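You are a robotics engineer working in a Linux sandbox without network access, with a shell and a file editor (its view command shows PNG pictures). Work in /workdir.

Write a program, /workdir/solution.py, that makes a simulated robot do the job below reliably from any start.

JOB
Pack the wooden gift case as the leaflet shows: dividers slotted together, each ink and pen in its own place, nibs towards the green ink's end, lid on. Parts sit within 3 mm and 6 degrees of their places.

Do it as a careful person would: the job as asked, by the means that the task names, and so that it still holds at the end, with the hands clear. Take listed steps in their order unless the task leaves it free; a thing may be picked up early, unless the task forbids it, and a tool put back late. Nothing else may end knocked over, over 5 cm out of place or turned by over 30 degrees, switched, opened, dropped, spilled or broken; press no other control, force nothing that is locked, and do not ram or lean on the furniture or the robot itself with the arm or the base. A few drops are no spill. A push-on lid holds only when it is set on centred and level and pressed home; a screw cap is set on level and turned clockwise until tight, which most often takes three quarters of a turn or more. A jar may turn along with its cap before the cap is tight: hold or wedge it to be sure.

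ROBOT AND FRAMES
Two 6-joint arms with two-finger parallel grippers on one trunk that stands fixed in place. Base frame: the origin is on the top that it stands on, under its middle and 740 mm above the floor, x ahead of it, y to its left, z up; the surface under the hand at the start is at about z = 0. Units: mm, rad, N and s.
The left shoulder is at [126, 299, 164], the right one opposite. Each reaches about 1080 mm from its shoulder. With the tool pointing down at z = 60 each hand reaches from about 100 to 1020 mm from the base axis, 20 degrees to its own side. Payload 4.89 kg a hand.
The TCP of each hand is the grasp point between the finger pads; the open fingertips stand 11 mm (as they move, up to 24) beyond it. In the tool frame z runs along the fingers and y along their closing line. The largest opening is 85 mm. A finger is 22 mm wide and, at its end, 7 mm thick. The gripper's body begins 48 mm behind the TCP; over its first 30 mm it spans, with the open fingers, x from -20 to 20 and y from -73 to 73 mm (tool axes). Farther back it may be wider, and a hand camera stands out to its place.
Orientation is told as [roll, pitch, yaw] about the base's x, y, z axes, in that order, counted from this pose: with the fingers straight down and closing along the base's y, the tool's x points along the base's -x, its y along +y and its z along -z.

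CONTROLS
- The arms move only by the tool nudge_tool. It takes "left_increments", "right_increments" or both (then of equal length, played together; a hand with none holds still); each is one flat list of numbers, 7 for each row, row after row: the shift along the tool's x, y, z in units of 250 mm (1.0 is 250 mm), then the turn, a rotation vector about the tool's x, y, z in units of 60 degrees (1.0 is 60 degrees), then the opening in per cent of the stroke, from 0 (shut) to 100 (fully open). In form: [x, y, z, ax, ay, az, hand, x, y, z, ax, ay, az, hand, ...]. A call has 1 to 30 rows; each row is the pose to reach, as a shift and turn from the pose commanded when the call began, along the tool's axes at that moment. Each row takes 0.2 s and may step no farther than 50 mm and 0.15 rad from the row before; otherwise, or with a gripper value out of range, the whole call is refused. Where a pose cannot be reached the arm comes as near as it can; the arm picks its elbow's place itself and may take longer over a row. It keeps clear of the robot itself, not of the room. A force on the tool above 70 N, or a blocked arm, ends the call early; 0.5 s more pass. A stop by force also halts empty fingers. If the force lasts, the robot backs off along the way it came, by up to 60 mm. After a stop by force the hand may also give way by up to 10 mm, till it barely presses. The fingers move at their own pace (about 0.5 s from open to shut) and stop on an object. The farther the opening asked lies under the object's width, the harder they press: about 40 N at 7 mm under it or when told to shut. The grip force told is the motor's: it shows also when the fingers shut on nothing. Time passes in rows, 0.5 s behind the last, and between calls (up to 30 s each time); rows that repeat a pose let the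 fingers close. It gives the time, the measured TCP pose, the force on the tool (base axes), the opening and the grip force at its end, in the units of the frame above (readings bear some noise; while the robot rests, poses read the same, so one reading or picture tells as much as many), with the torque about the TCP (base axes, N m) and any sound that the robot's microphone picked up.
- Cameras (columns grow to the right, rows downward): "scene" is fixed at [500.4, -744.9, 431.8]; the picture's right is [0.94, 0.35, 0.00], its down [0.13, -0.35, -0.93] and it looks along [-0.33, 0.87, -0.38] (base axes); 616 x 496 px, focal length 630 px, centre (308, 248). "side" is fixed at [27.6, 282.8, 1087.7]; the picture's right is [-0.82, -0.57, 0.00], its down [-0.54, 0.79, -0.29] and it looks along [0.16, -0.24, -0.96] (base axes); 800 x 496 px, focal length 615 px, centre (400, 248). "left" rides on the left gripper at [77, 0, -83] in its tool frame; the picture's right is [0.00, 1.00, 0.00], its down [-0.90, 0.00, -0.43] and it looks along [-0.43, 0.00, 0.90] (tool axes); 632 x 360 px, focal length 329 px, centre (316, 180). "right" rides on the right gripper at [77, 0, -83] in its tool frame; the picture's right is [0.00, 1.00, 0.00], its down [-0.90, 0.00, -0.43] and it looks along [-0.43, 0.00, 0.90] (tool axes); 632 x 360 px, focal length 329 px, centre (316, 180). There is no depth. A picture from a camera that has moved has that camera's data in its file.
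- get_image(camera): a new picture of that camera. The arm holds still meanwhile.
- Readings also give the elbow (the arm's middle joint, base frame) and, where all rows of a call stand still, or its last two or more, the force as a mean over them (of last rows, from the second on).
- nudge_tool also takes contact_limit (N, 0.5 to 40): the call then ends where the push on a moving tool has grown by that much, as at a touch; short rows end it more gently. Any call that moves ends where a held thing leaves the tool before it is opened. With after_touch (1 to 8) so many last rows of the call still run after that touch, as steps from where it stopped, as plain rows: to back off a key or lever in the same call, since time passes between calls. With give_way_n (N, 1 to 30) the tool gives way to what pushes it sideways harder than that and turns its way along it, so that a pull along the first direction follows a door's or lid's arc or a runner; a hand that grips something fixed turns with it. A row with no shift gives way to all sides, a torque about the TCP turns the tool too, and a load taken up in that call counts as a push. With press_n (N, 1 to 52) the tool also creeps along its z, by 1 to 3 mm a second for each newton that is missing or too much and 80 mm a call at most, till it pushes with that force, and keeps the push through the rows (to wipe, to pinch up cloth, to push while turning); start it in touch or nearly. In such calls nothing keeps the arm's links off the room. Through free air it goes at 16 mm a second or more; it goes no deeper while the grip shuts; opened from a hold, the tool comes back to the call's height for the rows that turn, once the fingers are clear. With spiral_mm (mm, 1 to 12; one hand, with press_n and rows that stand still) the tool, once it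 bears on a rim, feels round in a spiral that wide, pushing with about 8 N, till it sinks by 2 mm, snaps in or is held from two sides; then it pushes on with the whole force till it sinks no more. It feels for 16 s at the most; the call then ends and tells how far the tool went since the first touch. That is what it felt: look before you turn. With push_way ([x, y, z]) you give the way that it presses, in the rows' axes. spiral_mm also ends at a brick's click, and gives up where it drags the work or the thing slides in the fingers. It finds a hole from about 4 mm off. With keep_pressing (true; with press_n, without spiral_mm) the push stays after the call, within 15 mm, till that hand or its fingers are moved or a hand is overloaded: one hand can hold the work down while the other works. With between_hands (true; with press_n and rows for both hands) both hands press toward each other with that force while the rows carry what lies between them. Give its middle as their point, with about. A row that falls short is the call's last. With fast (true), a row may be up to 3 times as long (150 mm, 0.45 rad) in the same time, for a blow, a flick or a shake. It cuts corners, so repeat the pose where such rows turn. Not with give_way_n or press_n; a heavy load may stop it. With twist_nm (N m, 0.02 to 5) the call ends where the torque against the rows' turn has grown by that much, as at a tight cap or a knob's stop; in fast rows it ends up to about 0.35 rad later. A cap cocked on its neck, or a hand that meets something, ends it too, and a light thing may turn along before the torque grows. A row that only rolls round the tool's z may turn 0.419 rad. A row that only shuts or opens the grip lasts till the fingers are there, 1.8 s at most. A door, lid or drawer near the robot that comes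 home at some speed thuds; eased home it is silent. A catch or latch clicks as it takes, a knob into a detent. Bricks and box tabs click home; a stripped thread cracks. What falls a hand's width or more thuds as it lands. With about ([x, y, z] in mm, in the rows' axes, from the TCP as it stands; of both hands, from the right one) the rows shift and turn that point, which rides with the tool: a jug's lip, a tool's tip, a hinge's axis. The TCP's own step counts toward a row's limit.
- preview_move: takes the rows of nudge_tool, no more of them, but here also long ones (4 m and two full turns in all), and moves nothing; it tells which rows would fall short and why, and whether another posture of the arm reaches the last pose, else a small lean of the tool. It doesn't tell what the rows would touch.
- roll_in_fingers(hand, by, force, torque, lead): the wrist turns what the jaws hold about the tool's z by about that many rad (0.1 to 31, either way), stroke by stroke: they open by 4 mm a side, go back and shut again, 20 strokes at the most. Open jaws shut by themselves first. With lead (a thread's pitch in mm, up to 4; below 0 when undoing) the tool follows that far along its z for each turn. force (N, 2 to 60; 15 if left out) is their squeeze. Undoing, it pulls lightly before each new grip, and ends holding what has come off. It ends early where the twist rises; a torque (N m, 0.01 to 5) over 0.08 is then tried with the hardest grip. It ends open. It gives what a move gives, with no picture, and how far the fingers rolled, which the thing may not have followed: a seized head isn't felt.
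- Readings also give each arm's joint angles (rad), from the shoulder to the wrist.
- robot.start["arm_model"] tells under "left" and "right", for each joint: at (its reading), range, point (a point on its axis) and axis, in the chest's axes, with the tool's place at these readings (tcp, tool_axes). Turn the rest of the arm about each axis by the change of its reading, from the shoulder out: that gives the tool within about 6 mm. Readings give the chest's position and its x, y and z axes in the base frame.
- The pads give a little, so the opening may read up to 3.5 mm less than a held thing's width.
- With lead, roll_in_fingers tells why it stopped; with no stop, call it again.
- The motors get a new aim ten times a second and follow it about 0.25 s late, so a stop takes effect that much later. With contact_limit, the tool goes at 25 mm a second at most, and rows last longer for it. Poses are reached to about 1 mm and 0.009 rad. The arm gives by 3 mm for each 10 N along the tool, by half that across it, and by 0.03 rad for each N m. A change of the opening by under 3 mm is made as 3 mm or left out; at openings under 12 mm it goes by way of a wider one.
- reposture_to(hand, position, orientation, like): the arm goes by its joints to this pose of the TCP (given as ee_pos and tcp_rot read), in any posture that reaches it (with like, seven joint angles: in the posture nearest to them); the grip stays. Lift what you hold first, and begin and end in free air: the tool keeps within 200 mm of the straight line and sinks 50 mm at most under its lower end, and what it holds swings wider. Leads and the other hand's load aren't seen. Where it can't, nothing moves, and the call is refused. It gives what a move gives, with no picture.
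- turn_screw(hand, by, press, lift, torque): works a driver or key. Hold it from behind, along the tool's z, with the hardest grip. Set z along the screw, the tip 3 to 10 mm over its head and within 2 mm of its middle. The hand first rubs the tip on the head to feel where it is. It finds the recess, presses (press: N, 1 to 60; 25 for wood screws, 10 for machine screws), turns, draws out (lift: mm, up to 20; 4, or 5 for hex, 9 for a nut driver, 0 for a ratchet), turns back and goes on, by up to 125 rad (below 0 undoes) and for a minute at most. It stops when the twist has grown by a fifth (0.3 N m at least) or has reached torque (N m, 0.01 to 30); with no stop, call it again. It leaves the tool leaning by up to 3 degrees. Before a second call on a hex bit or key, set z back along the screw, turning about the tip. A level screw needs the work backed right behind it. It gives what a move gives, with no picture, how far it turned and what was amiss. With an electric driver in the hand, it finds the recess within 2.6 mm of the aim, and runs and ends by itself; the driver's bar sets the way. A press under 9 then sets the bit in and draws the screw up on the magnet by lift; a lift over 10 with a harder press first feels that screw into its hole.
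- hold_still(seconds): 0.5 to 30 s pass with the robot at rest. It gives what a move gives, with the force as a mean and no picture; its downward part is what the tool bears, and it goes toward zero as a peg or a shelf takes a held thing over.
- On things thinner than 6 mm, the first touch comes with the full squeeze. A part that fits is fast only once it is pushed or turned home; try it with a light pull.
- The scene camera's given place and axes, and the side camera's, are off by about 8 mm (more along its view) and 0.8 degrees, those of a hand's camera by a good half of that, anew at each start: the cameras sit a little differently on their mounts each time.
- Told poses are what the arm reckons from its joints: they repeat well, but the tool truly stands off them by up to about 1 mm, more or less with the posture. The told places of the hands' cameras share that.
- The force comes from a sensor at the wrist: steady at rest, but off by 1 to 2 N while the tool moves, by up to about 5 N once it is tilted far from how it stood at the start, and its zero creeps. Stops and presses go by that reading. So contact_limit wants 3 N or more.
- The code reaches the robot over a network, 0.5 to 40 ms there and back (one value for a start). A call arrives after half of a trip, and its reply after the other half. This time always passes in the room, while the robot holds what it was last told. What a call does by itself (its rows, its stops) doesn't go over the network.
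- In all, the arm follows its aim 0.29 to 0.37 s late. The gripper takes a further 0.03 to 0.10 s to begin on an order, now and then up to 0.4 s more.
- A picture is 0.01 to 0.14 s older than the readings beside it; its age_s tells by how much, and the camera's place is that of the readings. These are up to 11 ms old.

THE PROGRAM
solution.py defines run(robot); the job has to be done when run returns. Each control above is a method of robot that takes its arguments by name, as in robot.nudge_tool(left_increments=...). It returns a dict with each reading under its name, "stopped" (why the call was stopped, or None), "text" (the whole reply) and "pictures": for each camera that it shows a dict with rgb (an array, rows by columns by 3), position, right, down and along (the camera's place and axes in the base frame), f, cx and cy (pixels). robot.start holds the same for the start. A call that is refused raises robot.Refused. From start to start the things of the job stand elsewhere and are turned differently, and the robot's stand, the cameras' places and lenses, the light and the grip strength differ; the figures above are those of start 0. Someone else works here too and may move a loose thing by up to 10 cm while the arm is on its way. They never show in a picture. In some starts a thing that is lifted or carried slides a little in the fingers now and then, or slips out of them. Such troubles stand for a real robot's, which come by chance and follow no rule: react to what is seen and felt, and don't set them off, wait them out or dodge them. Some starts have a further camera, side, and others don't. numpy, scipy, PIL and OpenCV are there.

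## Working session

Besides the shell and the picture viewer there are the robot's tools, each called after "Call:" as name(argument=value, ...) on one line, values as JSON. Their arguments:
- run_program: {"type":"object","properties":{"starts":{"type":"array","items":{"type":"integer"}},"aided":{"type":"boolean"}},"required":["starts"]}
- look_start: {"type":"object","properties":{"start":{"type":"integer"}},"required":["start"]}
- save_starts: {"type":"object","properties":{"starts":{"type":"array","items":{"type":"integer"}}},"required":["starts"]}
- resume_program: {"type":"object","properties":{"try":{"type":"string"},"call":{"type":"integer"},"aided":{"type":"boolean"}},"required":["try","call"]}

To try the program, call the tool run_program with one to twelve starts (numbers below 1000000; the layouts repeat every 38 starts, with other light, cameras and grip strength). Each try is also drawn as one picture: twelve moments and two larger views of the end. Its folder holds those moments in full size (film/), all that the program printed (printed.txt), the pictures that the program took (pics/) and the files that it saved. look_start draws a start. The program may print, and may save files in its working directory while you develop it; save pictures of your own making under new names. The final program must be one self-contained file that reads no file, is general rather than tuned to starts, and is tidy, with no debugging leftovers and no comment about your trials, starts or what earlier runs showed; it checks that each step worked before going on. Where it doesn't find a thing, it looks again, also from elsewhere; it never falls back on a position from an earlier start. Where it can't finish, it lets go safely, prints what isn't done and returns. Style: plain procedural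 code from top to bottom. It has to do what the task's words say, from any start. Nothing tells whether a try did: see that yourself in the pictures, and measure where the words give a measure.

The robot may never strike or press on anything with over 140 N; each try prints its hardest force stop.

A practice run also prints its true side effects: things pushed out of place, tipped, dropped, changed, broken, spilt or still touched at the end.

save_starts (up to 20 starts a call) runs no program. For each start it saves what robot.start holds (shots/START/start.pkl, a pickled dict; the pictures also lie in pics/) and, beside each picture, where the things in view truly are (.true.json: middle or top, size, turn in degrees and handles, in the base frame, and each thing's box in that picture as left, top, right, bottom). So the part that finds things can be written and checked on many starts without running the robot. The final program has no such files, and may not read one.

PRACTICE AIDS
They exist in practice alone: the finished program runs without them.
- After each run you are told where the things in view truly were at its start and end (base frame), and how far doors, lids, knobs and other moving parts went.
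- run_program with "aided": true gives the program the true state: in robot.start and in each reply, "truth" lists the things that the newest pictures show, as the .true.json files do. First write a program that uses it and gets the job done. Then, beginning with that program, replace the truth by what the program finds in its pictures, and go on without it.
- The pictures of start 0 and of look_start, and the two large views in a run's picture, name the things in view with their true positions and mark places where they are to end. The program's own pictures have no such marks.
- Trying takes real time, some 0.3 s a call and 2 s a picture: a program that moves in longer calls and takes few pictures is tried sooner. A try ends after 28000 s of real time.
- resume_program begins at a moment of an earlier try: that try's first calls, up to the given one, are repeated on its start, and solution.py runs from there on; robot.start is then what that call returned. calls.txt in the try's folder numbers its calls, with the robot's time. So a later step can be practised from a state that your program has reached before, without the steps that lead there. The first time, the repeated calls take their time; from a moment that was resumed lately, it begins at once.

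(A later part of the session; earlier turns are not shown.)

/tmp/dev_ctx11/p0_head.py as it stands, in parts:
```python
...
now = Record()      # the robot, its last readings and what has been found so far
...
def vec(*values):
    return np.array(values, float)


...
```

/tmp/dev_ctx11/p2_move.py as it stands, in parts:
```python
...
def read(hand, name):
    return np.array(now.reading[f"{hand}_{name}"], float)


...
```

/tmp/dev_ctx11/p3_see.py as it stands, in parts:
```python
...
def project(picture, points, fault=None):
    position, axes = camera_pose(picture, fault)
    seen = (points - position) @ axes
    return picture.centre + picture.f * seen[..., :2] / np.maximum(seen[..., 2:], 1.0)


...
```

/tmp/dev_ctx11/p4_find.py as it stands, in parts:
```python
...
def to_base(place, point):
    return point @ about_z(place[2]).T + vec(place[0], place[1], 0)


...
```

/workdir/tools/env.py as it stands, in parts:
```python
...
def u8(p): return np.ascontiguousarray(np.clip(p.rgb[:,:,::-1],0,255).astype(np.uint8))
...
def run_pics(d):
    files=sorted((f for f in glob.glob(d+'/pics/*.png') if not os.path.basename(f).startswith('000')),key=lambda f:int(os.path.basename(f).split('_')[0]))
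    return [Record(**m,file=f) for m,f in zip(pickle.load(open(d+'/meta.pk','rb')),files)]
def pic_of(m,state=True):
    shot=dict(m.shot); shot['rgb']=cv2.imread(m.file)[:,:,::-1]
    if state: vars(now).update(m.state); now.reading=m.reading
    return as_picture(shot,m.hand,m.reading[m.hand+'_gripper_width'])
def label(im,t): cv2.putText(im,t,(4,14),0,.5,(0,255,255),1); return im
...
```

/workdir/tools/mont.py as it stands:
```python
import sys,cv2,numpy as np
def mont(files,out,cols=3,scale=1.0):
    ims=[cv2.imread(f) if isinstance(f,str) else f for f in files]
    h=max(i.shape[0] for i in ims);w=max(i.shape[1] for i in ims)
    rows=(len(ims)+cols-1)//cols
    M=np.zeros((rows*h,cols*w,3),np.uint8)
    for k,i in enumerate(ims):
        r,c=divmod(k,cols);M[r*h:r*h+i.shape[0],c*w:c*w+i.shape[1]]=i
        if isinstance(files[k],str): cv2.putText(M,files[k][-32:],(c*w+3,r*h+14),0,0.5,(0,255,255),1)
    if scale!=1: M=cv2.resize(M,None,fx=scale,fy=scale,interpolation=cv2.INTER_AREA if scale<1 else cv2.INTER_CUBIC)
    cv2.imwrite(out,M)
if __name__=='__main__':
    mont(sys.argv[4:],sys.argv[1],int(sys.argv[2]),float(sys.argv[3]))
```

Call:
run_program(starts=[141,143,146,150,156,164], aided=true)

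```text
start 141: the program ran to its end; ended at 1749 s after 1204 calls; force stops 0; side effects: none; picture: runs/060_start141/film.png
truly, at the start (base frame, mm): wooden gift case middle [322.0, -84.0, 18.0], turned -170.0 degrees; long divider middle [365.0, 200.0, 19.0], turned -90.0 degrees; long divider middle [405.0, 200.0, 19.0], turned -90.0 degrees; notched divider middle [245.0, 200.0, 19.0], turned -90.0 degrees; notched divider middle [285.0, 200.0, 19.0], turned -90.0 degrees; notched divider middle [325.0, 200.0, 19.0], turned -90.0 degrees; small red ink bottle middle [216.0, -413.0, 26.0], turned 97.0 degrees; small orange ink bottle middle [427.0, -219.0, 26.0], turned -81.0 degrees; small yellow ink bottle middle [470.0, -47.0, 26.0], turned -114.0 degrees; small green ink bottle middle [425.0, -297.0, 26.0], turned -158.0 degrees; small teal ink bottle middle [307.0, -257.0, 26.0], turned 84.0 degrees; small blue ink bottle middle [180.0, -531.0, 26.0], turned 163.0 degrees; small purple ink bottle middle [158.0, -106.0, 26.0], turned 51.0 degrees; small pink ink bottle middle [313.0, -322.0, 26.0], turned 37.0 degrees; blue gift pen middle [468.0, 240.0, 23.0], turned -90.0 degrees; red gift pen middle [512.0, 240.0, 23.0], turned -90.0 degrees
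truly, at the end (base frame, mm): wooden gift case middle [322.0, -121.0, 18.0], turned 156.0 degrees; long divider middle [309.0, -150.0, 20.0], turned -24.0 degrees; long divider middle [335.0, -92.0, 20.0], turned -24.0 degrees; notched divider middle [282.0, -104.0, 20.0], turned -114.0 degrees; notched divider middle [362.0, -139.0, 20.0], turned -114.0 degrees; notched divider middle [322.0, -121.0, 20.0], turned -114.0 degrees; small red ink bottle middle [285.0, -44.0, 31.0], turned 80.0 degrees; small orange ink bottle middle [325.0, -65.0, 31.0], turned -7.0 degrees; small yellow ink bottle middle [365.0, -83.0, 31.0], turned 49.0 degrees; small green ink bottle middle [404.0, -100.0, 31.0], turned -138.0 degrees; small teal ink bottle middle [238.0, -145.0, 31.0], turned -129.0 degrees; small blue ink bottle middle [280.0, -164.0, 31.0], turned -13.0 degrees; small purple ink bottle middle [321.0, -179.0, 31.0], turned -140.0 degrees; small pink ink bottle middle [361.0, -198.0, 31.0], turned 45.0 degrees; blue gift pen middle [293.0, -84.0, 38.0], turned 141.0 degrees; red gift pen middle [315.0, -135.0, 30.0], turned -44.0 degrees
red ink: DROPPED on purpose
orange ink: DROPPED on purpose
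orange ink: it lies where the fingers have no room
orange ink: it lies where the fingers have no room
orange ink: the fingers did not get hold of it
orange ink: it lies where the fingers have no room
yellow ink: DROPPED on purpose
green ink: DROPPED on purpose
teal ink: DROPPED on purpose
blue ink: DROPPED on purpose
purple ink: it is not where it was seen before
purple ink: DROPPED on purpose
purple ink: the fingers did not get hold of it
purple ink: the fingers did not get hold of it
pink ink: DROPPED on purpose
lid: a pen is not seen in its notches
lid: a pen is not seen in its notches
lid: a pen is not seen in its notches
lid: a pen is not seen in its notches
lid: a pen is not seen in its notches
lid: a pen is not seen in its notches
lid: a pen is not seen in its notches
lid: a pen is not seen in its notches

start 143: the program ran to its end; ended at 1619 s after 1131 calls; force stops 0; side effects: none; picture: runs/060_start143/film.png
truly, at the start (base frame, mm): wooden gift case middle [331.0, 84.0, 18.0], turned -92.0 degrees; long divider middle [365.0, 300.0, 19.0], turned -90.0 degrees; long divider middle [405.0, 300.0, 19.0], turned -90.0 degrees; notched divider middle [245.0, 300.0, 19.0], turned -90.0 degrees; notched divider middle [285.0, 300.0, 19.0], turned -90.0 degrees; notched divider middle [325.0, 300.0, 19.0], turned -90.0 degrees; small red ink bottle middle [252.0, -163.0, 26.0], turned 6.0 degrees; small orange ink bottle middle [100.0, -159.0, 26.0], turned -112.0 degrees; small yellow ink bottle middle [486.0, -38.0, 26.0], turned -89.0 degrees; small green ink bottle middle [198.0, -227.0, 26.0], turned -150.0 degrees; small teal ink bottle middle [374.0, -121.0, 26.0], turned -46.0 degrees; small blue ink bottle middle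 [299.0, -359.0, 26.0], turned -57.0 degrees; small purple ink bottle middle [264.0, -431.0, 26.0], turned 175.0 degrees; small pink ink bottle middle [190.0, 132.0, 26.0], turned 168.0 degrees; blue gift pen middle [468.0, 340.0, 23.0], turned -90.0 degrees; red gift pen middle [512.0, 340.0, 23.0], turned -90.0 degrees
truly, at the end (base frame, mm): wooden gift case middle [328.0, 88.0, 18.0], turned -92.0 degrees; long divider middle [360.0, 88.0, 20.0], turned 88.0 degrees; long divider middle [295.0, 90.0, 20.0], turned 88.0 degrees; notched divider middle [326.0, 45.0, 20.0], turned 178.0 degrees; notched divider middle [329.0, 132.0, 19.0], turned -2.0 degrees; notched divider middle [327.0, 88.0, 20.0], turned 178.0 degrees; small red ink bottle middle [271.0, 24.0, 31.0], turned -6.0 degrees; small orange ink bottle middle [273.0, 68.0, 31.0], turned 114.0 degrees; small yellow ink bottle middle [275.0, 112.0, 31.0], turned 71.0 degrees; small green ink bottle middle [276.0, 156.0, 31.0], turned -15.0 degrees; small teal ink bottle middle [380.0, 21.0, 31.0], turned -96.0 degrees; small blue ink bottle middle [381.0, 64.0, 31.0], turned 35.0 degrees; small purple ink bottle middle [322.0, 29.0, 39.0], turned 176.0 degrees; small pink ink bottle middle [190.0, 132.0, 26.0], turned 168.0 degrees; blue gift pen middle [326.0, 83.0, 37.0], turned 103.0 degrees; red gift pen middle [335.0, 87.0, 33.0], turned 118.0 degrees
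long divider 1: it slipped out of the fingers
red ink: DROPPED on purpose
red ink: the fingers did not get hold of it
orange ink: DROPPED on purpose
yellow ink: DROPPED on purpose
green ink: DROPPED on purpose
teal ink: DROPPED on purpose
blue ink: DROPPED on purpose
blue ink: it lies where the fingers have no room
blue ink: it lies where the fingers have no room
blue ink: the fingers did not get hold of it
purple ink: DROPPED on purpose
purple ink: it lies where the fingers have no room
purple ink: it lies where the fingers have no room
purple ink: it lies where the fingers have no room
purple ink: it lies where the fingers have no room
purple ink: it lies where the fingers have no room
purple ink: it lies where the fingers have no room
purple ink: the fingers met something on their way down

start 146: the program ran to its end; ended at 1606 s after 1085 calls; force stops 0; side effects: none; picture: runs/060_start146/film.png
truly, at the start (base frame, mm): wooden gift case middle [321.0, 62.0, 18.0], turned -101.0 degrees; long divider middle [365.0, 300.0, 19.0], turned -90.0 degrees; long divider middle [405.0, 300.0, 19.0], turned -90.0 degrees; notched divider middle [245.0, 300.0, 19.0], turned -90.0 degrees; notched divider middle [285.0, 300.0, 19.0], turned -90.0 degrees; notched divider middle [325.0, 300.0, 19.0], turned -90.0 degrees; small red ink bottle middle [315.0, -332.0, 26.0], turned -78.0 degrees; small orange ink bottle middle [195.0, -389.0, 26.0], turned 175.0 degrees; small yellow ink bottle middle [211.0, -224.0, 26.0], turned -103.0 degrees; small green ink bottle middle [155.0, 28.0, 26.0], turned -128.0 degrees; small teal ink bottle middle [279.0, -161.0, 26.0], turned -36.0 degrees; small blue ink bottle middle [82.0, -99.0,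 26.0], turned 54.0 degrees; small purple ink bottle middle [466.0, 70.0, 26.0], turned 38.0 degrees; small pink ink bottle middle [373.0, -155.0, 26.0], turned -107.0 degrees; blue gift pen middle [468.0, 340.0, 23.0], turned -90.0 degrees; red gift pen middle [512.0, 340.0, 23.0], turned -90.0 degrees
truly, at the end (base frame, mm): wooden gift case middle [311.0, 70.0, 18.0], turned -101.0 degrees; long divider middle [343.0, 64.0, 20.0], turned 79.0 degrees; long divider middle [280.0, 76.0, 20.0], turned 79.0 degrees; notched divider middle [302.0, 27.0, 20.0], turned 169.0 degrees; notched divider middle [319.0, 114.0, 20.0], turned -11.0 degrees; notched divider middle [311.0, 70.0, 20.0], turned 169.0 degrees; small red ink bottle middle [245.0, 16.0, 31.0], turned 153.0 degrees; small orange ink bottle middle [254.0, 58.0, 31.0], turned 77.0 degrees; small yellow ink bottle middle [263.0, 102.0, 31.0], turned -69.0 degrees; small green ink bottle middle [270.0, 146.0, 31.0], turned -54.0 degrees; small teal ink bottle middle [352.0, -6.0, 31.0], turned 122.0 degrees; small blue ink bottle middle [360.0, 37.0, 31.0], turned 6.0 degrees; small purple ink bottle middle [368.0, 81.0, 31.0], turned -45.0 degrees; small pink ink bottle middle [377.0, 125.0, 31.0], turned -86.0 degrees; blue gift pen middle [298.0, 72.0, 30.0], turned 74.0 degrees; red gift pen middle [323.0, 67.0, 30.0], turned 76.0 degrees
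red ink: DROPPED on purpose
orange ink: DROPPED on purpose
yellow ink: DROPPED on purpose
green ink: DROPPED on purpose
teal ink: DROPPED on purpose
teal ink: it lies where the fingers have no room
blue ink: DROPPED on purpose
purple ink: DROPPED on purpose
purple ink: the fingers met something on their way down
pink ink: DROPPED on purpose

start 150: the program ran to its end; ended at 1883 s after 1249 calls; force stops 0; side effects: none; picture: runs/060_start150/film.png
truly, at the start (base frame, mm): wooden gift case middle [417.0, -43.0, 18.0], turned -91.0 degrees; long divider middle [365.0, 200.0, 19.0], turned -90.0 degrees; long divider middle [405.0, 200.0, 19.0], turned -90.0 degrees; notched divider middle [245.0, 200.0, 19.0], turned -90.0 degrees; notched divider middle [285.0, 200.0, 19.0], turned -90.0 degrees; notched divider middle [325.0, 200.0, 19.0], turned -90.0 degrees; small red ink bottle middle [254.0, -183.0, 26.0], turned 157.0 degrees; small orange ink bottle middle [496.0, -211.0, 26.0], turned -125.0 degrees; small yellow ink bottle middle [165.0, -96.0, 26.0], turned -10.0 degrees; small green ink bottle middle [236.0, -106.0, 26.0], turned 47.0 degrees; small teal ink bottle middle [222.0, -457.0, 26.0], turned -25.0 degrees; small blue ink bottle middle [308.0, -534.0, 26.0], turned -172.0 degrees; small purple ink bottle middle [200.0, 33.0, 26.0], turned 106.0 degrees; small pink ink bottle middle [429.0, -298.0, 26.0], turned 17.0 degrees; blue gift pen middle [468.0, 240.0, 23.0], turned -90.0 degrees; red gift pen middle [512.0, 240.0, 23.0], turned -90.0 degrees
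truly, at the end (base frame, mm): wooden gift case middle [415.0, -37.0, 18.0], turned -91.0 degrees; long divider middle [447.0, -37.0, 20.0], turned -91.0 degrees; long divider middle [383.0, -36.0, 20.0], turned -91.0 degrees; notched divider middle [415.0, -80.0, 20.0], turned -1.0 degrees; notched divider middle [416.0, 8.0, 20.0], turned -1.0 degrees; notched divider middle [415.0, -36.0, 20.0], turned -1.0 degrees; small red ink bottle middle [360.0, -102.0, 31.0], turned 172.0 degrees; small orange ink bottle middle [360.0, -58.0, 31.0], turned -118.0 degrees; small yellow ink bottle middle [362.0, -13.0, 31.0], turned -6.0 degrees; small green ink bottle middle [362.0, 31.0, 31.0], turned -86.0 degrees; small teal ink bottle middle [468.0, -104.0, 31.0], turned 35.0 degrees; small blue ink bottle middle [470.0, -58.0, 31.0], turned -55.0 degrees; small purple ink bottle middle [470.0, -15.0, 31.0], turned 38.0 degrees; small pink ink bottle middle [470.0, 28.0, 31.0], turned 65.0 degrees; blue gift pen middle [401.0, -37.0, 30.0], turned 61.0 degrees; red gift pen middle [428.0, -38.0, 30.0], turned -1.0 degrees
red ink: DROPPED on purpose
orange ink: DROPPED on purpose
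yellow ink: DROPPED on purpose
yellow ink: neither hand can make this move
yellow ink: the fingers met something on their way down
yellow ink: it had to be pushed clear of its neighbours
green ink: DROPPED on purpose
teal ink: it slipped out of the fingers
teal ink: DROPPED on purpose
blue ink: it is not where it was seen before
blue ink: DROPPED on purpose
purple ink: DROPPED on purpose
pink ink: DROPPED on purpose
pink ink: it slipped out of the fingers

start 156: the program ran to its end; ended at 2020 s after 1375 calls; force stops 0; side effects: none; picture: runs/060_start156/film.png
truly, at the start (base frame, mm): wooden gift case middle [333.0, 62.0, 18.0], turned 168.0 degrees; long divider middle [365.0, 300.0, 19.0], turned -90.0 degrees; long divider middle [405.0, 300.0, 19.0], turned -90.0 degrees; notched divider middle [245.0, 300.0, 19.0], turned -90.0 degrees; notched divider middle [285.0, 300.0, 19.0], turned -90.0 degrees; notched divider middle [325.0, 300.0, 19.0], turned -90.0 degrees; small red ink bottle middle [159.0, -282.0, 26.0], turned 85.0 degrees; small orange ink bottle middle [236.0, -253.0, 26.0], turned -107.0 degrees; small yellow ink bottle middle [429.0, -415.0, 26.0], turned 67.0 degrees; small green ink bottle middle [318.0, -130.0, 26.0], turned -13.0 degrees; small teal ink bottle middle [229.0, -474.0, 26.0], turned -154.0 degrees; small blue ink bottle middle [153.0, -3.0, 26.0], turned 177.0 degrees; small purple ink bottle middle [475.0, -80.0, 26.0], turned -11.0 degrees; small pink ink bottle middle [235.0, -344.0, 26.0], turned -174.0 degrees; blue gift pen middle [468.0, 340.0, 23.0], turned -90.0 degrees; red gift pen middle [512.0, 340.0, 23.0], turned -90.0 degrees
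truly, at the end (base frame, mm): wooden gift case middle [333.0, 75.0, 18.0], turned 168.0 degrees; long divider middle [339.0, 107.0, 20.0], turned 169.0 degrees; long divider middle [327.0, 44.0, 20.0], turned 169.0 degrees; notched divider middle [376.0, 67.0, 20.0], turned 78.0 degrees; notched divider middle [289.0, 84.0, 20.0], turned -102.0 degrees; notched divider middle [333.0, 76.0, 20.0], turned 79.0 degrees; small red ink bottle middle [386.0, 9.0, 31.0], turned 180.0 degrees; small orange ink bottle middle [343.0, 18.0, 31.0], turned -141.0 degrees; small yellow ink bottle middle [300.0, 27.0, 31.0], turned -77.0 degrees; small green ink bottle middle [257.0, 35.0, 31.0], turned 111.0 degrees; small teal ink bottle middle [408.0, 114.0, 31.0], turned -107.0 degrees; small blue ink bottle middle [366.0, 124.0, 31.0], turned 80.0 degrees; small purple ink bottle middle [322.0, 132.0, 31.0], turned -155.0 degrees; small pink ink bottle middle [279.0, 141.0, 31.0], turned 86.0 degrees; blue gift pen middle [331.0, 62.0, 30.0], turned 169.0 degrees; red gift pen middle [336.0, 87.0, 30.0], turned 167.0 degrees
red ink: DROPPED on purpose
red ink: the fingers did not get hold of it
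orange ink: DROPPED on purpose
yellow ink: DROPPED on purpose
yellow ink: it is not where it was seen before
yellow ink: it is not where it was seen before
yellow ink: it is not where it was seen before
yellow ink: the fingers did not get hold of it
yellow ink: it is not where it was seen before
green ink: DROPPED on purpose
green ink: the fingers did not get hold of it
teal ink: DROPPED on purpose
teal ink: it lies where the fingers have no room
teal ink: it lies where the fingers have no room
teal ink: it lies where the fingers have no room
blue ink: DROPPED on purpose
purple ink: DROPPED on purpose
pink ink: DROPPED on purpose

start 164: the program ran to its end; ended at 703 s after 504 calls; force stops 0; side effects: none; picture: runs/060_start164/film.png
truly, at the start (base frame, mm): wooden gift case middle [333.0, 127.0, 18.0], turned -79.0 degrees; long divider middle [365.0, 400.0, 19.0], turned -90.0 degrees; long divider middle [405.0, 400.0, 19.0], turned -90.0 degrees; notched divider middle [245.0, 400.0, 19.0], turned -90.0 degrees; notched divider middle [285.0, 400.0, 19.0], turned -90.0 degrees; notched divider middle [325.0, 400.0, 19.0], turned -90.0 degrees; small red ink bottle middle [449.0, -91.0, 26.0], turned -19.0 degrees; small orange ink bottle middle [158.0, -197.0, 26.0], turned 159.0 degrees; small yellow ink bottle middle [196.0, -52.0, 26.0], turned -160.0 degrees; small green ink bottle middle [122.0, 134.0, 26.0], turned -8.0 degrees; small teal ink bottle middle [183.0, 46.0, 26.0], turned -60.0 degrees; small blue ink bottle middle [336.0, -123.0, 26.0], turned -21.0 degrees; small purple ink bottle middle [413.0, -19.0, 26.0], turned -79.0 degrees; small pink ink bottle middle [470.0, 128.0, 26.0], turned -91.0 degrees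; blue gift pen middle [468.0, 440.0, 23.0], turned -90.0 degrees; red gift pen middle [512.0, 440.0, 23.0], turned -90.0 degrees
truly, at the end (base frame, mm): wooden gift case middle [320.0, 137.0, 18.0], turned -79.0 degrees; long divider middle [352.0, 143.0, 20.0], turned 101.0 degrees; long divider middle [289.0, 131.0, 20.0], turned 101.0 degrees; notched divider middle [328.0, 94.0, 19.0], turned -169.0 degrees; notched divider middle [312.0, 180.0, 19.0], turned 11.0 degrees; notched divider middle [321.0, 137.0, 20.0], turned -169.0 degrees; small red ink bottle middle [341.0, 72.0, 37.0], turned 42.0 degrees; small orange ink bottle middle [158.0, -197.0, 26.0], turned 159.0 degrees; small yellow ink bottle middle [196.0, -52.0, 26.0], turned -160.0 degrees; small green ink bottle middle [122.0, 134.0, 26.0], turned -8.0 degrees; small teal ink bottle middle [183.0, 46.0, 26.0], turned -60.0 degrees; small blue ink bottle middle [336.0, -123.0, 26.0], turned -21.0 degrees; small purple ink bottle middle [413.0, -19.0, 26.0], turned -79.0 degrees; small pink ink bottle middle [470.0, 128.0, 26.0], turned -91.0 degrees; blue gift pen middle [312.0, 134.0, 33.0], turned 140.0 degrees; red gift pen middle [316.0, 132.0, 38.0], turned 90.0 degrees
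red ink: DROPPED on purpose
red ink: it lies where the fingers have no room
red ink: the fingers did not get hold of it
red ink: it lies where the fingers have no room
red ink: it lies where the fingers have no room
red ink: it lies where the fingers have no room
red ink: the fingers did not get hold of it
red ink: it lies where the fingers have no room
```

```bash
cd /workdir && for s in 164 143; do echo == $s; awk '/DROP /{p=1} p' runs/060_start$s/log.txt | grep -E "DROP |crossing|truth|TROUBLE|lying|lies|END" | cut -c1-170 | (if [ $s = 143 ]; then awk '/DROP blue/{p=1} p'; else cat; fi) | head -70; done
```

```text
== 164
[365 536s] DROP red ink 4 [-45.08  42.54 145.9 ]
[365 536s] TROUBLE red ink DROPPED on purpose
[378 549s] truth [(array([338.,  65.,  39.]), 41.0, 50)]
[378 549s] lying 0.68692946 [335.39  67.61   3.04]
[378 549s] lying 0.75769776 [328.46  65.44   0.  ]
[378 549s] lying 0.6657155 [331.5   87.62   3.98]
[378 549s] crossing [333.13  68.56  31.41] [7.3, 3.1, 10.4]
[381 553s] lying 0.5701984 [328.04  75.93   4.08]
[384 556s] lying 0.47163543 [327.93  78.05   3.98]
[384 556s] lies [327.93  78.05  18.5 ] -132.0 [([338.0, 65.0, 39.0], 41.0, 50)]
[384 556s] TROUBLE red ink it lies where the fingers have no room
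[396 568s] truth [(array([338.,  65.,  39.]), 41.0, 50)]
[396 568s] lying 0.51381344 [327.79  69.03   6.07]
[396 568s] lying 0.73611856 [331.03  69.87   6.07]
[396 568s] lying 0.47788954 [325.17  71.12   6.07]
[396 568s] crossing [328.11  72.22  56.67] [1.4, 1.2, 0.3]
[403 582s] TROUBLE red ink the fingers did not get hold of it
[417 597s] truth [(array([340.,  69.,  37.]), 43.0, 50)]
[417 597s] lying 0.72660804 [336.84  71.47   3.04]
[417 597s] lying 0.9348256 [329.9  69.3   0. ]
[417 597s] lying 0.742211 [330.83  94.39   4.08]
[417 597s] crossing [335.09  71.79  22.84] [8.8, 2.0, 7.4]
[420 601s] lying 0.56330997 [329.88  82.87   3.98]
[423 604s] lying 0.67546517 [337.38  67.87   3.14]
[423 604s] lies [337.38  67.87  18.5 ] 180.0 [([340.0, 69.0, 37.0], 43.0, 50)]
[423 604s] TROUBLE red ink it lies where the fingers have no room
[436 617s] truth [(array([340.,  69.,  37.]), 43.0, 50)]
[436 617s] lying 0.56154007 [330.87  89.11   4.08]
[436 617s] lying 0.53857493 [330.95  72.9    6.07]
[436 617s] lying 0.5220526 [328.33  74.99   6.07]
[436 617s] crossing [329.84  79.82  52.99] [9.8, 5.7, 4.2]
[439 621s] lying 0.5381905 [322.83  77.2    5.97]
[442 624s] lying 0.5685917 [332.31  77.28   5.97]
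[442 624s] lies [332.31  77.28  18.5 ] -18.0 [([340.0, 69.0, 37.0], 43.0, 50)]
[442 624s] TROUBLE red ink it lies where the fingers have no room
[455 638s] truth [(array([340.,  69.,  37.]), 43.0, 50)]
[455 638s] lying 0.51662916 [328.88  76.75   5.97]
[455 638s] lying 0.7206665 [331.81  94.79   3.98]
[455 638s] lying 0.9372644 [330.    69.49   0.  ]
[455 638s] crossing [330.4   73.98  18.86] [3.8, 2.1, 2.1]
[458 642s] lying 0.6501865 [329.91  76.42   0.  ]
[461 645s] lying 0.63038445 [338.91  68.92   3.14]
[461 645s] lies [338.91  68.92  18.5 ] 180.0 [([340.0, 69.0, 37.0], 43.0, 50)]
[461 645s] TROUBLE red ink it lies where the fingers have no room
[475 664s] truth [(array([340.,  69.,  37.]), 43.0, 50)]
[475 664s] lying 0.72584003 [329.32  73.22   6.07]
[475 664s] lying 0.53953624 [328.16  75.     6.07]
[475 664s] lying 0.63560814 [332.3   70.58   6.18]
[475 664s] crossing [329.51  73.84  54.72] [0.5, 2.0, 2.1]
[481 675s] TROUBLE red ink the fingers did not get hold of it
[495 689s] truth [(array([341.,  72.,  37.]), 42.0, 49)]
[495 689s] lying 0.7080348 [337.57  73.46   3.04]
[495 689s] lying 0.949016 [330.64  71.29   0.  ]
[495 689s] lying 0.74421364 [332.45  96.59   3.98]
[495 689s] crossing [336.22  73.73  22.22] [8.7, 2.2, 7.0]
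[498 694s] lying 0.60740876 [329.59  74.25   5.86]
[501 696s] lying 0.6337863 [331.06  73.94   6.07]
[501 696s] lies [331.06  73.94  18.5 ] -12.0 [([341.0, 72.0, 37.0], 42.0, 49)]
[501 696s] TROUBLE red ink it lies where the fingers have no room
[501 696s] END red ink False
== 143
[824 1208s] DROP blue ink 12 [-41.45 -19.52 145.7 ]
[824 1208s] TROUBLE blue ink DROPPED on purpose
[837 1221s] truth [(array([322.,  19.,  39.]), 74.0, 52)]
[837 1221s] lying 0.5490597 [325.24  31.6    3.87]
[837 1221s] lying 0.72398335 [330.25  16.07   3.14]
[837 1221s] lying 0.57491213 [325.55  34.28   3.98]
[837 1221s] crossing [327.27  23.69  32.35] [5.4, 7.7, 4.6]
[840 1224s] lying 0.6541113 [325.86  20.09   3.87]
[843 1227s] lying 0.7701772 [329.1   19.25   3.35]
[843 1227s] lies [329.1   19.25  18.5 ] -168.0 [([322.0, 19.0, 39.0], 74.0, 52)]
[843 1227s] TROUBLE blue ink it lies where the fingers have no room
[856 1240s] truth [(array([322.,  19.,  39.]), 74.0, 52)]
[856 1240s] lying 0.59328187 [326.21  30.73   3.87]
[856 1240s] lying 0.50104797 [333.21  16.31   3.14]
[856 1240s] lying 0.52010006 [328.47  17.25   3.25]
[856 1240s] crossing [329.33  22.27  52.41] [9.3, 6.8, 2.9]
[859 1244s] lying 0.4238394 [324.76  12.53   3.25]
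[862 1247s] lying 0.8362569 [328.6   18.96   3.25]
[862 1247s] lies [328.6   18.96  18.5 ] -174.0 [([322.0, 19.0, 39.0], 74.0, 52)]
[862 1247s] TROUBLE blue ink it lies where the fingers have no room
[875 1260s] truth [(array([322.,  19.,  39.]), 74.0, 52)]
[875 1260s] lying 0.5761711 [326.1   30.56   3.87]
[875 1260s] lying 0.56994784 [324.4   33.23   3.98]
[875 1260s] lying 0.10288331 [323.    40.66   3.35]
[875 1260s] crossing [326.14  29.53  43.73] [0.7, 0.7]
[881 1273s] TROUBLE blue ink the fingers did not get hold of it
[895 1287s] truth [(array([317.,  22.,  38.]), 83.0, 48)]
[895 1287s] lying 0.5395006 [327.67  22.96   3.35]
[895 1287s] lying 0.74617755 [325.97  19.86   3.14]
[895 1287s] lying 0.5495 [327.36  26.41   3.56]
[895 1287s] crossing [327.21  22.02  45.91] [0.7, 3.0, 2.5]
[911 1323s] lying 0.63014704 [323.46 -52.92   0.84]
[914 1326s] lying 0.85480654 [321.45 -55.15   0.84]
[914 1326s] lies [321.45 -55.15  18.5 ] 48.0 [([323.0, -55.0, 19.0], -37.0, 90)]
[961 1404s] END blue ink True
[977 1428s] DROP purple ink 35 [  4.02 -21.33 146.99]
[977 1428s] TROUBLE purple ink DROPPED on purpose
[990 1441s] truth [(array([322.,  29.,  39.]), 176.0, 65)]
[990 1441s] lying 0.5576024 [314.34  23.     1.26]
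[990 1441s] lying 0.54148996 [328.06  23.57   1.88]
[990 1441s] lying 0.56723547 [311.72  22.91   1.15]
[990 1441s] crossing [317.56  20.25  35.9 ] [3.4, 7.2, 4.9]
[993 1445s] lying 0.124910966 [303.87  -3.83   1.88]
[996 1452s] lying 0.0 [ 208.53 -714.27    0.  ]
[1013 1466s] lying 0.0 [ -30.49 -862.28    0.  ]
[1013 1466s] lying 0.0 [ 293.07 -681.36    0.  ]
[1013 1466s] lying 0.0 [ 134.86 -700.52    0.  ]
[1013 1466s] lying 0.40241486 [332.11  26.81   3.04]
[1013 1466s] lying 0.22082973 [319.15  19.36   5.13]
[1016 1476s] lying 0.5952541 [313.13  26.67   1.26]
[1016 1476s] lies [313.13  26.67  18.5 ] 72.0 [([322.0, 29.0, 39.0], 176.0, 65)]
[1016 1476s] TROUBLE purple ink it lies where the fingers have no room
[1029 1489s] truth [(array([322.,  29.,  39.]), 176.0, 65)]
[1029 1489s] lying 0.5772385 [313.65  23.48   1.15]
[1029 1489s] lying 0.464205 [314.75  24.23   1.26]
[1029 1489s] lying 0.3268783 [328.97  19.43   2.09]
[1029 1489s] crossing [319.07  24.08  56.31] [5.6, 4.3, 9.6]
[1032 1494s] lying 0.58457386 [315.41  18.12   1.26]
[1035 1497s] lying 0.54816693 [317.28  26.92   1.36]
[1035 1497s] lies [317.28  26.92  18.5 ] 78.0 [([322.0, 29.0, 39.0], 176.0, 65)]
[1035 1497s] TROUBLE purple ink it lies where the fingers have no room
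[1048 1511s] truth [(array([322.,  29.,  39.]), 176.0, 65)]
[1048 1511s] lying 0.5264191 [313.58  23.86   1.15]
[1048 1511s] lying 0.64915216 [312.21  24.47   1.15]
[1048 1511s] lying 0.55502117 [329.83  22.79   1.88]
[1048 1511s] crossing [317.71  17.38  28.85] [5.1, 2.9, 3.5]
[1051 1515s] lying 0.39385298 [308.22  23.12   1.15]
[1054 1519s] lying 0.56380725 [317.2   26.51   1.26]
[1054 1519s] lies [317.2   26.51  18.5 ] 72.0 [([322.0, 29.0, 39.0], 176.0, 65)]
[1054 1519s] TROUBLE purple ink it lies where the fingers have no room
```

```bash
cd /workdir && ls tools; cat tools/env.py; for s in 141 143 146 150 156 164; do echo == $s; awk '/DROP /{p=1} p' runs/060_start$s/log.txt | grep -E "DROP |truth|END" | sed -e 's/array(//; s/truth//' | cut -c1-100 | awk '/DROP/{printf "\n%s ",$0; n=0; next} /END/{printf " -> %s (%d looks)",$NF,n; next} {if(n==0) printf " | %s",$0; n++}'; done
```

```text
T.pk
cam.py
ed.py
env.py
final.py
meas.py
mont.py
overview.py
sumr.sh
import sys,pickle,glob,json,os
sys.path.insert(0,'/workdir/tools')
for f in sorted(glob.glob('/workdir/dev/p[0-9]*.py')): exec(compile(open(f).read(),f,'exec'))
now.refused={h:[] for h in HANDS}; now.mount_fault={}; now.tall_things=NOTHING; now.load=dict.fromkeys(HANDS); now.low_things=58; now.bounds=vec(900,1100)
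from mont import mont
def load(f,hand=None):
    p,r=pickle.load(open(f,'rb'))[:2]
    if hand is None:
        hand=min(HANDS,key=lambda h:np.linalg.norm(np.array(r[h+'_ee_pos'])-p['position']))
    q=as_picture(p,hand,r[hand+'_gripper_width']); q.reading=r; q.name=os.path.basename(f); return q
def pview(p,o,u,v,ur,vr,s,grid=10,gain=1.0):
    U,V=np.meshgrid(np.arange(ur[0],ur[1],1/s),np.arange(vr[1],vr[0],-1/s))
    X=np.array(o,float)+U[...,None]*np.array(u,float)+V[...,None]*np.array(v,float)
    q=project(p,X).astype(np.float32)
    im=np.clip(cv2.remap(p.rgb[:,:,::-1].copy(),q[...,0],q[...,1],cv2.INTER_CUBIC),0,255)
    im=(255*(im/255.)**(1/gain)).astype(np.uint8)
    if grid:
        ov=im.copy(); T=[]
        for a in np.arange(np.ceil(ur[0]/grid)*grid,ur[1],grid):
            x=int(round((a-ur[0])*s)); cv2.line(ov,(x,0),(x,im.shape[0]),(0,255,0),1); T.append((f'{a:g}',(x+2,10)))
        for a in np.arange(np.ceil(vr[0]/grid)*grid,vr[1],grid):
            y=int(round((vr[1]-a)*s)); cv2.line(ov,(0,y),(im.shape[1],y),(0,255,0),1); T.append((f'{a:g}',(2,y-2)))
        im=cv2.addWeighted(im,.75,ov,.25,0)
        for t,o in T: cv2.putText(im,t,o,0,.35,(0,255,255),1)
    return im
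def u8(p): return np.ascontiguousarray(np.clip(p.rgb[:,:,::-1],0,255).astype(np.uint8))
def draw(im,p,pts,col,fault=None,s=1):
    for q in project(p,np.asarray(pts),fault): cv2.circle(im,(int(round((q[0]+.5)*s-.5)),int(round((q[1]+.5)*s-.5))),1,col,-1)
    return im
def run_pics(d):
    files=sorted((f for f in glob.glob(d+'/pics/*.png') if not os.path.basename(f).startswith('000')),key=lambda f:int(os.path.basename(f).split('_')[0]))
    return [Record(**m,file=f) for m,f in zip(pickle.load(open(d+'/meta.pk','rb')),files)]
def pic_of(m,state=True):
    shot=dict(m.shot); shot['rgb']=cv2.imread(m.file)[:,:,::-1]
    if state: vars(now).update(m.state); now.reading=m.reading
    return as_picture(shot,m.hand,m.reading[m.hand+'_gripper_width'])
def label(im,t): cv2.putText(im,t,(4,14),0,.5,(0,255,255),1); return im
def say(*a): pass
def drops(kind,runs):
    for d in runs:
        M=[m for m in run_pics(d) if m.tag.startswith('dropped '+kind)]
        for t in dict.fromkeys(m.tag for m in M): yield d,t,[m for m in M if m.tag==t]
DROPRUNS=sorted(glob.glob('/workdir/runs/01[78]_*'))
== 141

[336 472s] DROP red ink 12 [-17.96   5.86 147.24]  | [349 485s]  [([ 285., -114.,   60.]), 106.0, 0)] -> True (1 looks)
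[397 556s] DROP orange ink 12 [-27.07  20.3  145.7 ]  | [410 569s]  [([289., -78.,  48.]), -24.0, 52)] -> True (5 looks)
[567 798s] DROP yellow ink 12 [ 25.18  28.04 145.4 ]  | [580 811s]  [([385., -72.,  43.]), -138.0, 50)] -> True (1 looks)
[659 947s] DROP green ink 12 [ 14.62  55.57 145.3 ]  | [672 960s]  [([319., -57.,  50.]), -129.0, 58)] -> True (1 looks)
[755 1103s] DROP teal ink 25 [-59.72 -18.34 145.6 ]  | [768 1116s]  [([ 285., -203.,   19.]), -171.0, 90)] -> True (1 looks)
[840 1241s] DROP blue ink 4 [-48.64 -49.73 147.41]  | [853 1254s]  [([312., -97.,  51.]), -104.0, 87)] -> True (1 looks)
[959 1423s] DROP purple ink 12 [-18.04   3.17 145.2 ]  | [972 1436s]  [([233., -82.,  48.]), 112.0, 47)] -> True (3 looks)
[1099 1641s] DROP pink ink 4 [ 71.9  -23.12 145.3 ]  | [1112 1654s]  [([ 367., -177.,   60.]), 49.0, 1)] -> True (1 looks) -> False (1 looks)== 143

[374 541s] DROP red ink 35 [-22.15  11.4  145.7 ]  | [387 554s]  [([312., -76.,  19.]), 3.0, 90)] -> True (2 looks)
[477 692s] DROP orange ink 25 [  4.28  -3.63 145.7 ]  | [490 705s]  [([336.,  71.,  46.]), -81.0, 104)] -> True (1 looks)
[572 838s] DROP yellow ink 25 [  7.41   8.82 146.  ]  | [585 851s]  [([388.,  65.,  44.]), -70.0, 53)] -> True (1 looks)
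[667 990s] DROP green ink 12 [ 54.69  -4.48 146.8 ]  | [680 1003s]  [([333., 110.,  60.]), -18.0, 7)] -> True (1 looks)
[735 1078s] DROP teal ink 35 [-53.01 -22.12 145.2 ]  | [748 1091s]  [([369., -98.,  19.]), 18.0, 90)] -> True (1 looks)
[824 1208s] DROP blue ink 12 [-41.45 -19.52 145.7 ]  | [837 1221s]  [([322.,  19.,  39.]), 74.0, 52)] -> True (4 looks)
[977 1428s] DROP purple ink 35 [  4.02 -21.33 146.99]  | [990 1441s]  [([322.,  29.,  39.]), 176.0, 65)] -> False (7 looks)== 146

[342 506s] DROP red ink 12 [-52.55  44.7  145.6 ]  | [355 520s]  [([251.,  54.,  45.]), 18.0, 131)] -> True (1 looks)
[437 659s] DROP orange ink 35 [-23.45   4.24 147.41]  | [450 672s]  [([281., -58.,  19.]), 172.0, 90)] -> True (1 looks)
[518 782s] DROP yellow ink 4 [ 11.69  -6.28 145.8 ]  | [531 795s]  [([319.,  69.,  60.]), -88.0, 0)] -> True (1 looks)
[579 868s] DROP green ink 35 [ 44.87  54.72 145.4 ]  | [592 881s]  [([124.,  89.,  19.]), -105.0, 90)] -> True (1 looks)
[666 1004s] DROP teal ink 4 [-22.43 -10.97 145.9 ]  | [679 1017s]  [([334.,  43.,  54.]), -35.0, 52)] -> True (2 looks)
[779 1176s] DROP blue ink 4 [  4.04  -3.45 145.5 ]  | [792 1190s]  [([304.,  69.,  60.]), 8.0, 6)] -> True (1 looks)
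[840 1258s] DROP purple ink 35 [ -7.8    6.99 145.  ]  | [853 1271s]  [([530.,  -3.,  18.]), 145.0, 90)] -> True (2 looks)
[986 1461s] DROP pink ink 4 [ 39.47 -14.91 146.6 ]  | [999 1474s]  [([338.,  97.,  61.]), -84.0, 3)] -> True (1 looks) -> True (1 looks)== 150

[327 444s] DROP red ink 4 [-69.1  57.9 145.3]  | [340 456s]  [([368., -95.,  47.]), 161.0, 53)] -> True (1 looks)
[421 591s] DROP orange ink 12 [ 28.75  60.83 146.1 ]  | [434 604s]  [([356.,  -6.,  47.]), -161.0, 46)] -> True (1 looks)
[512 730s] DROP yellow ink 12 [ 33.88  11.65 146.1 ]  | [525 743s]  [([354., -13.,  40.]), -47.0, 63)] -> True (4 looks)
[669 967s] DROP green ink 12 [ 46.15  17.78 145.4 ]  | [682 980s]  [([421., -13.,  48.]), 114.0, 106)] -> True (1 looks)
[806 1186s] DROP teal ink 4 [-59.94 -40.55 147.29]  | [819 1199s]  [([ 472., -102.,   40.]), 176.0, 63)] -> True (1 looks)
[923 1366s] DROP blue ink 35 [  1.88 -52.4  145.6 ]  | [936 1380s]  [([410., -99.,  45.]), -111.0, 103)] -> True (1 looks)
[1021 1527s] DROP purple ink 25 [  4.32 -58.75 145.4 ]  | [1034 1540s]  [([409., -52.,  59.]), 46.0, 5)] -> True (1 looks)
[1082 1610s] DROP pink ink 35 [ 48.78 -54.73 145.6 ]  | [1095 1623s]  [([407., -61.,  46.]), 104.0, 105)] -> True (2 looks) -> True (2 looks)== 156

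[331 489s] DROP red ink 4 [-31.11  -4.75 146.71]  | [344 503s]  [([356.,  63.,  48.]), 163.0, 54)] -> True (2 looks)
[452 689s] DROP orange ink 25 [-38.82  43.05 145.3 ]  | [465 702s]  [([333., -67.,  19.]), -11.0, 90)] -> True (1 looks)
[543 825s] DROP yellow ink 35 [ 22.26  26.   145.4 ]  | [556 838s]  [([ 208., -176.,   19.]), -131.0, 90)] -> True (6 looks)
[804 1165s] DROP green ink 12 [ 15.59  42.05 145.3 ]  | [817 1178s]  [([349., -64.,  19.]), 156.0, 90)] -> True (2 looks)
[939 1359s] DROP teal ink 4 [-41.56 -29.44 147.8 ]  | [952 1372s]  [([356.,  65.,  48.]), -131.0, 50)] -> True (4 looks)
[1109 1609s] DROP blue ink 4 [ 10.01 -14.84 146.  ]  | [1122 1622s]  [([332.,  81.,  60.]), 71.0, 5)] -> True (1 looks)
[1170 1693s] DROP purple ink 12 [ -1.77  -9.42 146.1 ]  | [1183 1707s]  [([358.,  76.,  48.]), 15.0, 53)] -> True (1 looks)
[1268 1862s] DROP pink ink 12 [  8.76 -22.8  146.6 ]  | [1281 1875s]  [([326.,  74.,  60.]), 58.0, 3)] -> True (1 looks) -> True (1 looks)== 164

[365 536s] DROP red ink 4 [-45.08  42.54 145.9 ]  | [378 549s]  [([338.,  65.,  39.]), 41.0, 50)] -> False (7 looks)
```

```bash
cd /workdir && for r in 029 030 031 032 033 034 035 036 037 038 039 040 041 058 059 060; do n=$(ls -d runs/${r}_* 2>/dev/null | wc -l); echo "$r ($n): $(cat runs/${r}_*/printed.txt 2>/dev/null | grep -i 'slipped' | sed 's/: it slipped.*//' | tr '\n' ';')"; done; grep -l "pen: it slipped" runs/*/printed.txt; python3 - <<'E'
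import sys; sys.path.insert(0,'/workdir/tools')
exec(open('/workdir/tools/env.py').read())
ims=[]
for d,n in (('164',378),('164',495),('143',837),('143',990),('141',410),('141',972),('146',355),('156',952),('141',1204)):
    M=[m for m in run_pics(f'/workdir/runs/060_start{d}') if m.n<=n][-3:]
    for m in M[:2]:
        p=pic_of(m); t=to_base(now.case,vec(0,0,40)); c=project(p,t).astype(int)
        im=u8(p); x0=int(np.clip(c[0]-160,0,312)); im=im[:320,x0:x0+320]
        ims.append(label(np.ascontiguousarray(im),f'{d} {m.n}'))
cv2.imwrite('/workdir/view/a.png',np.vstack([np.hstack(ims[i:i+6]) for i in (0,6,12)]))
E
```

```text
029 (12): lid;notched divider 3;pink ink;blue ink;
030 (1): 
031 (1): lid;lid;
032 (12): red pen;red ink;red ink;orange ink;notched divider 3;
033 (12): long divider 2;blue pen;putting it back;notched divider 2;notched divider 1;long divider 2;long divider 2;
034 (1): 
035 (1): 
036 (1): 
037 (1): 
038 (1): 
039 (1): notched divider 3;
040 (12): lid;red pen;teal ink;notched divider 2;
041 (2): red ink;
058 (12): pink ink;lid;lid;
059 (12): green ink;teal ink;
060 (6): long divider 1;teal ink;pink ink;
runs/032_start91/printed.txt
runs/033_start105/printed.txt
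runs/040_start135/printed.txt
```

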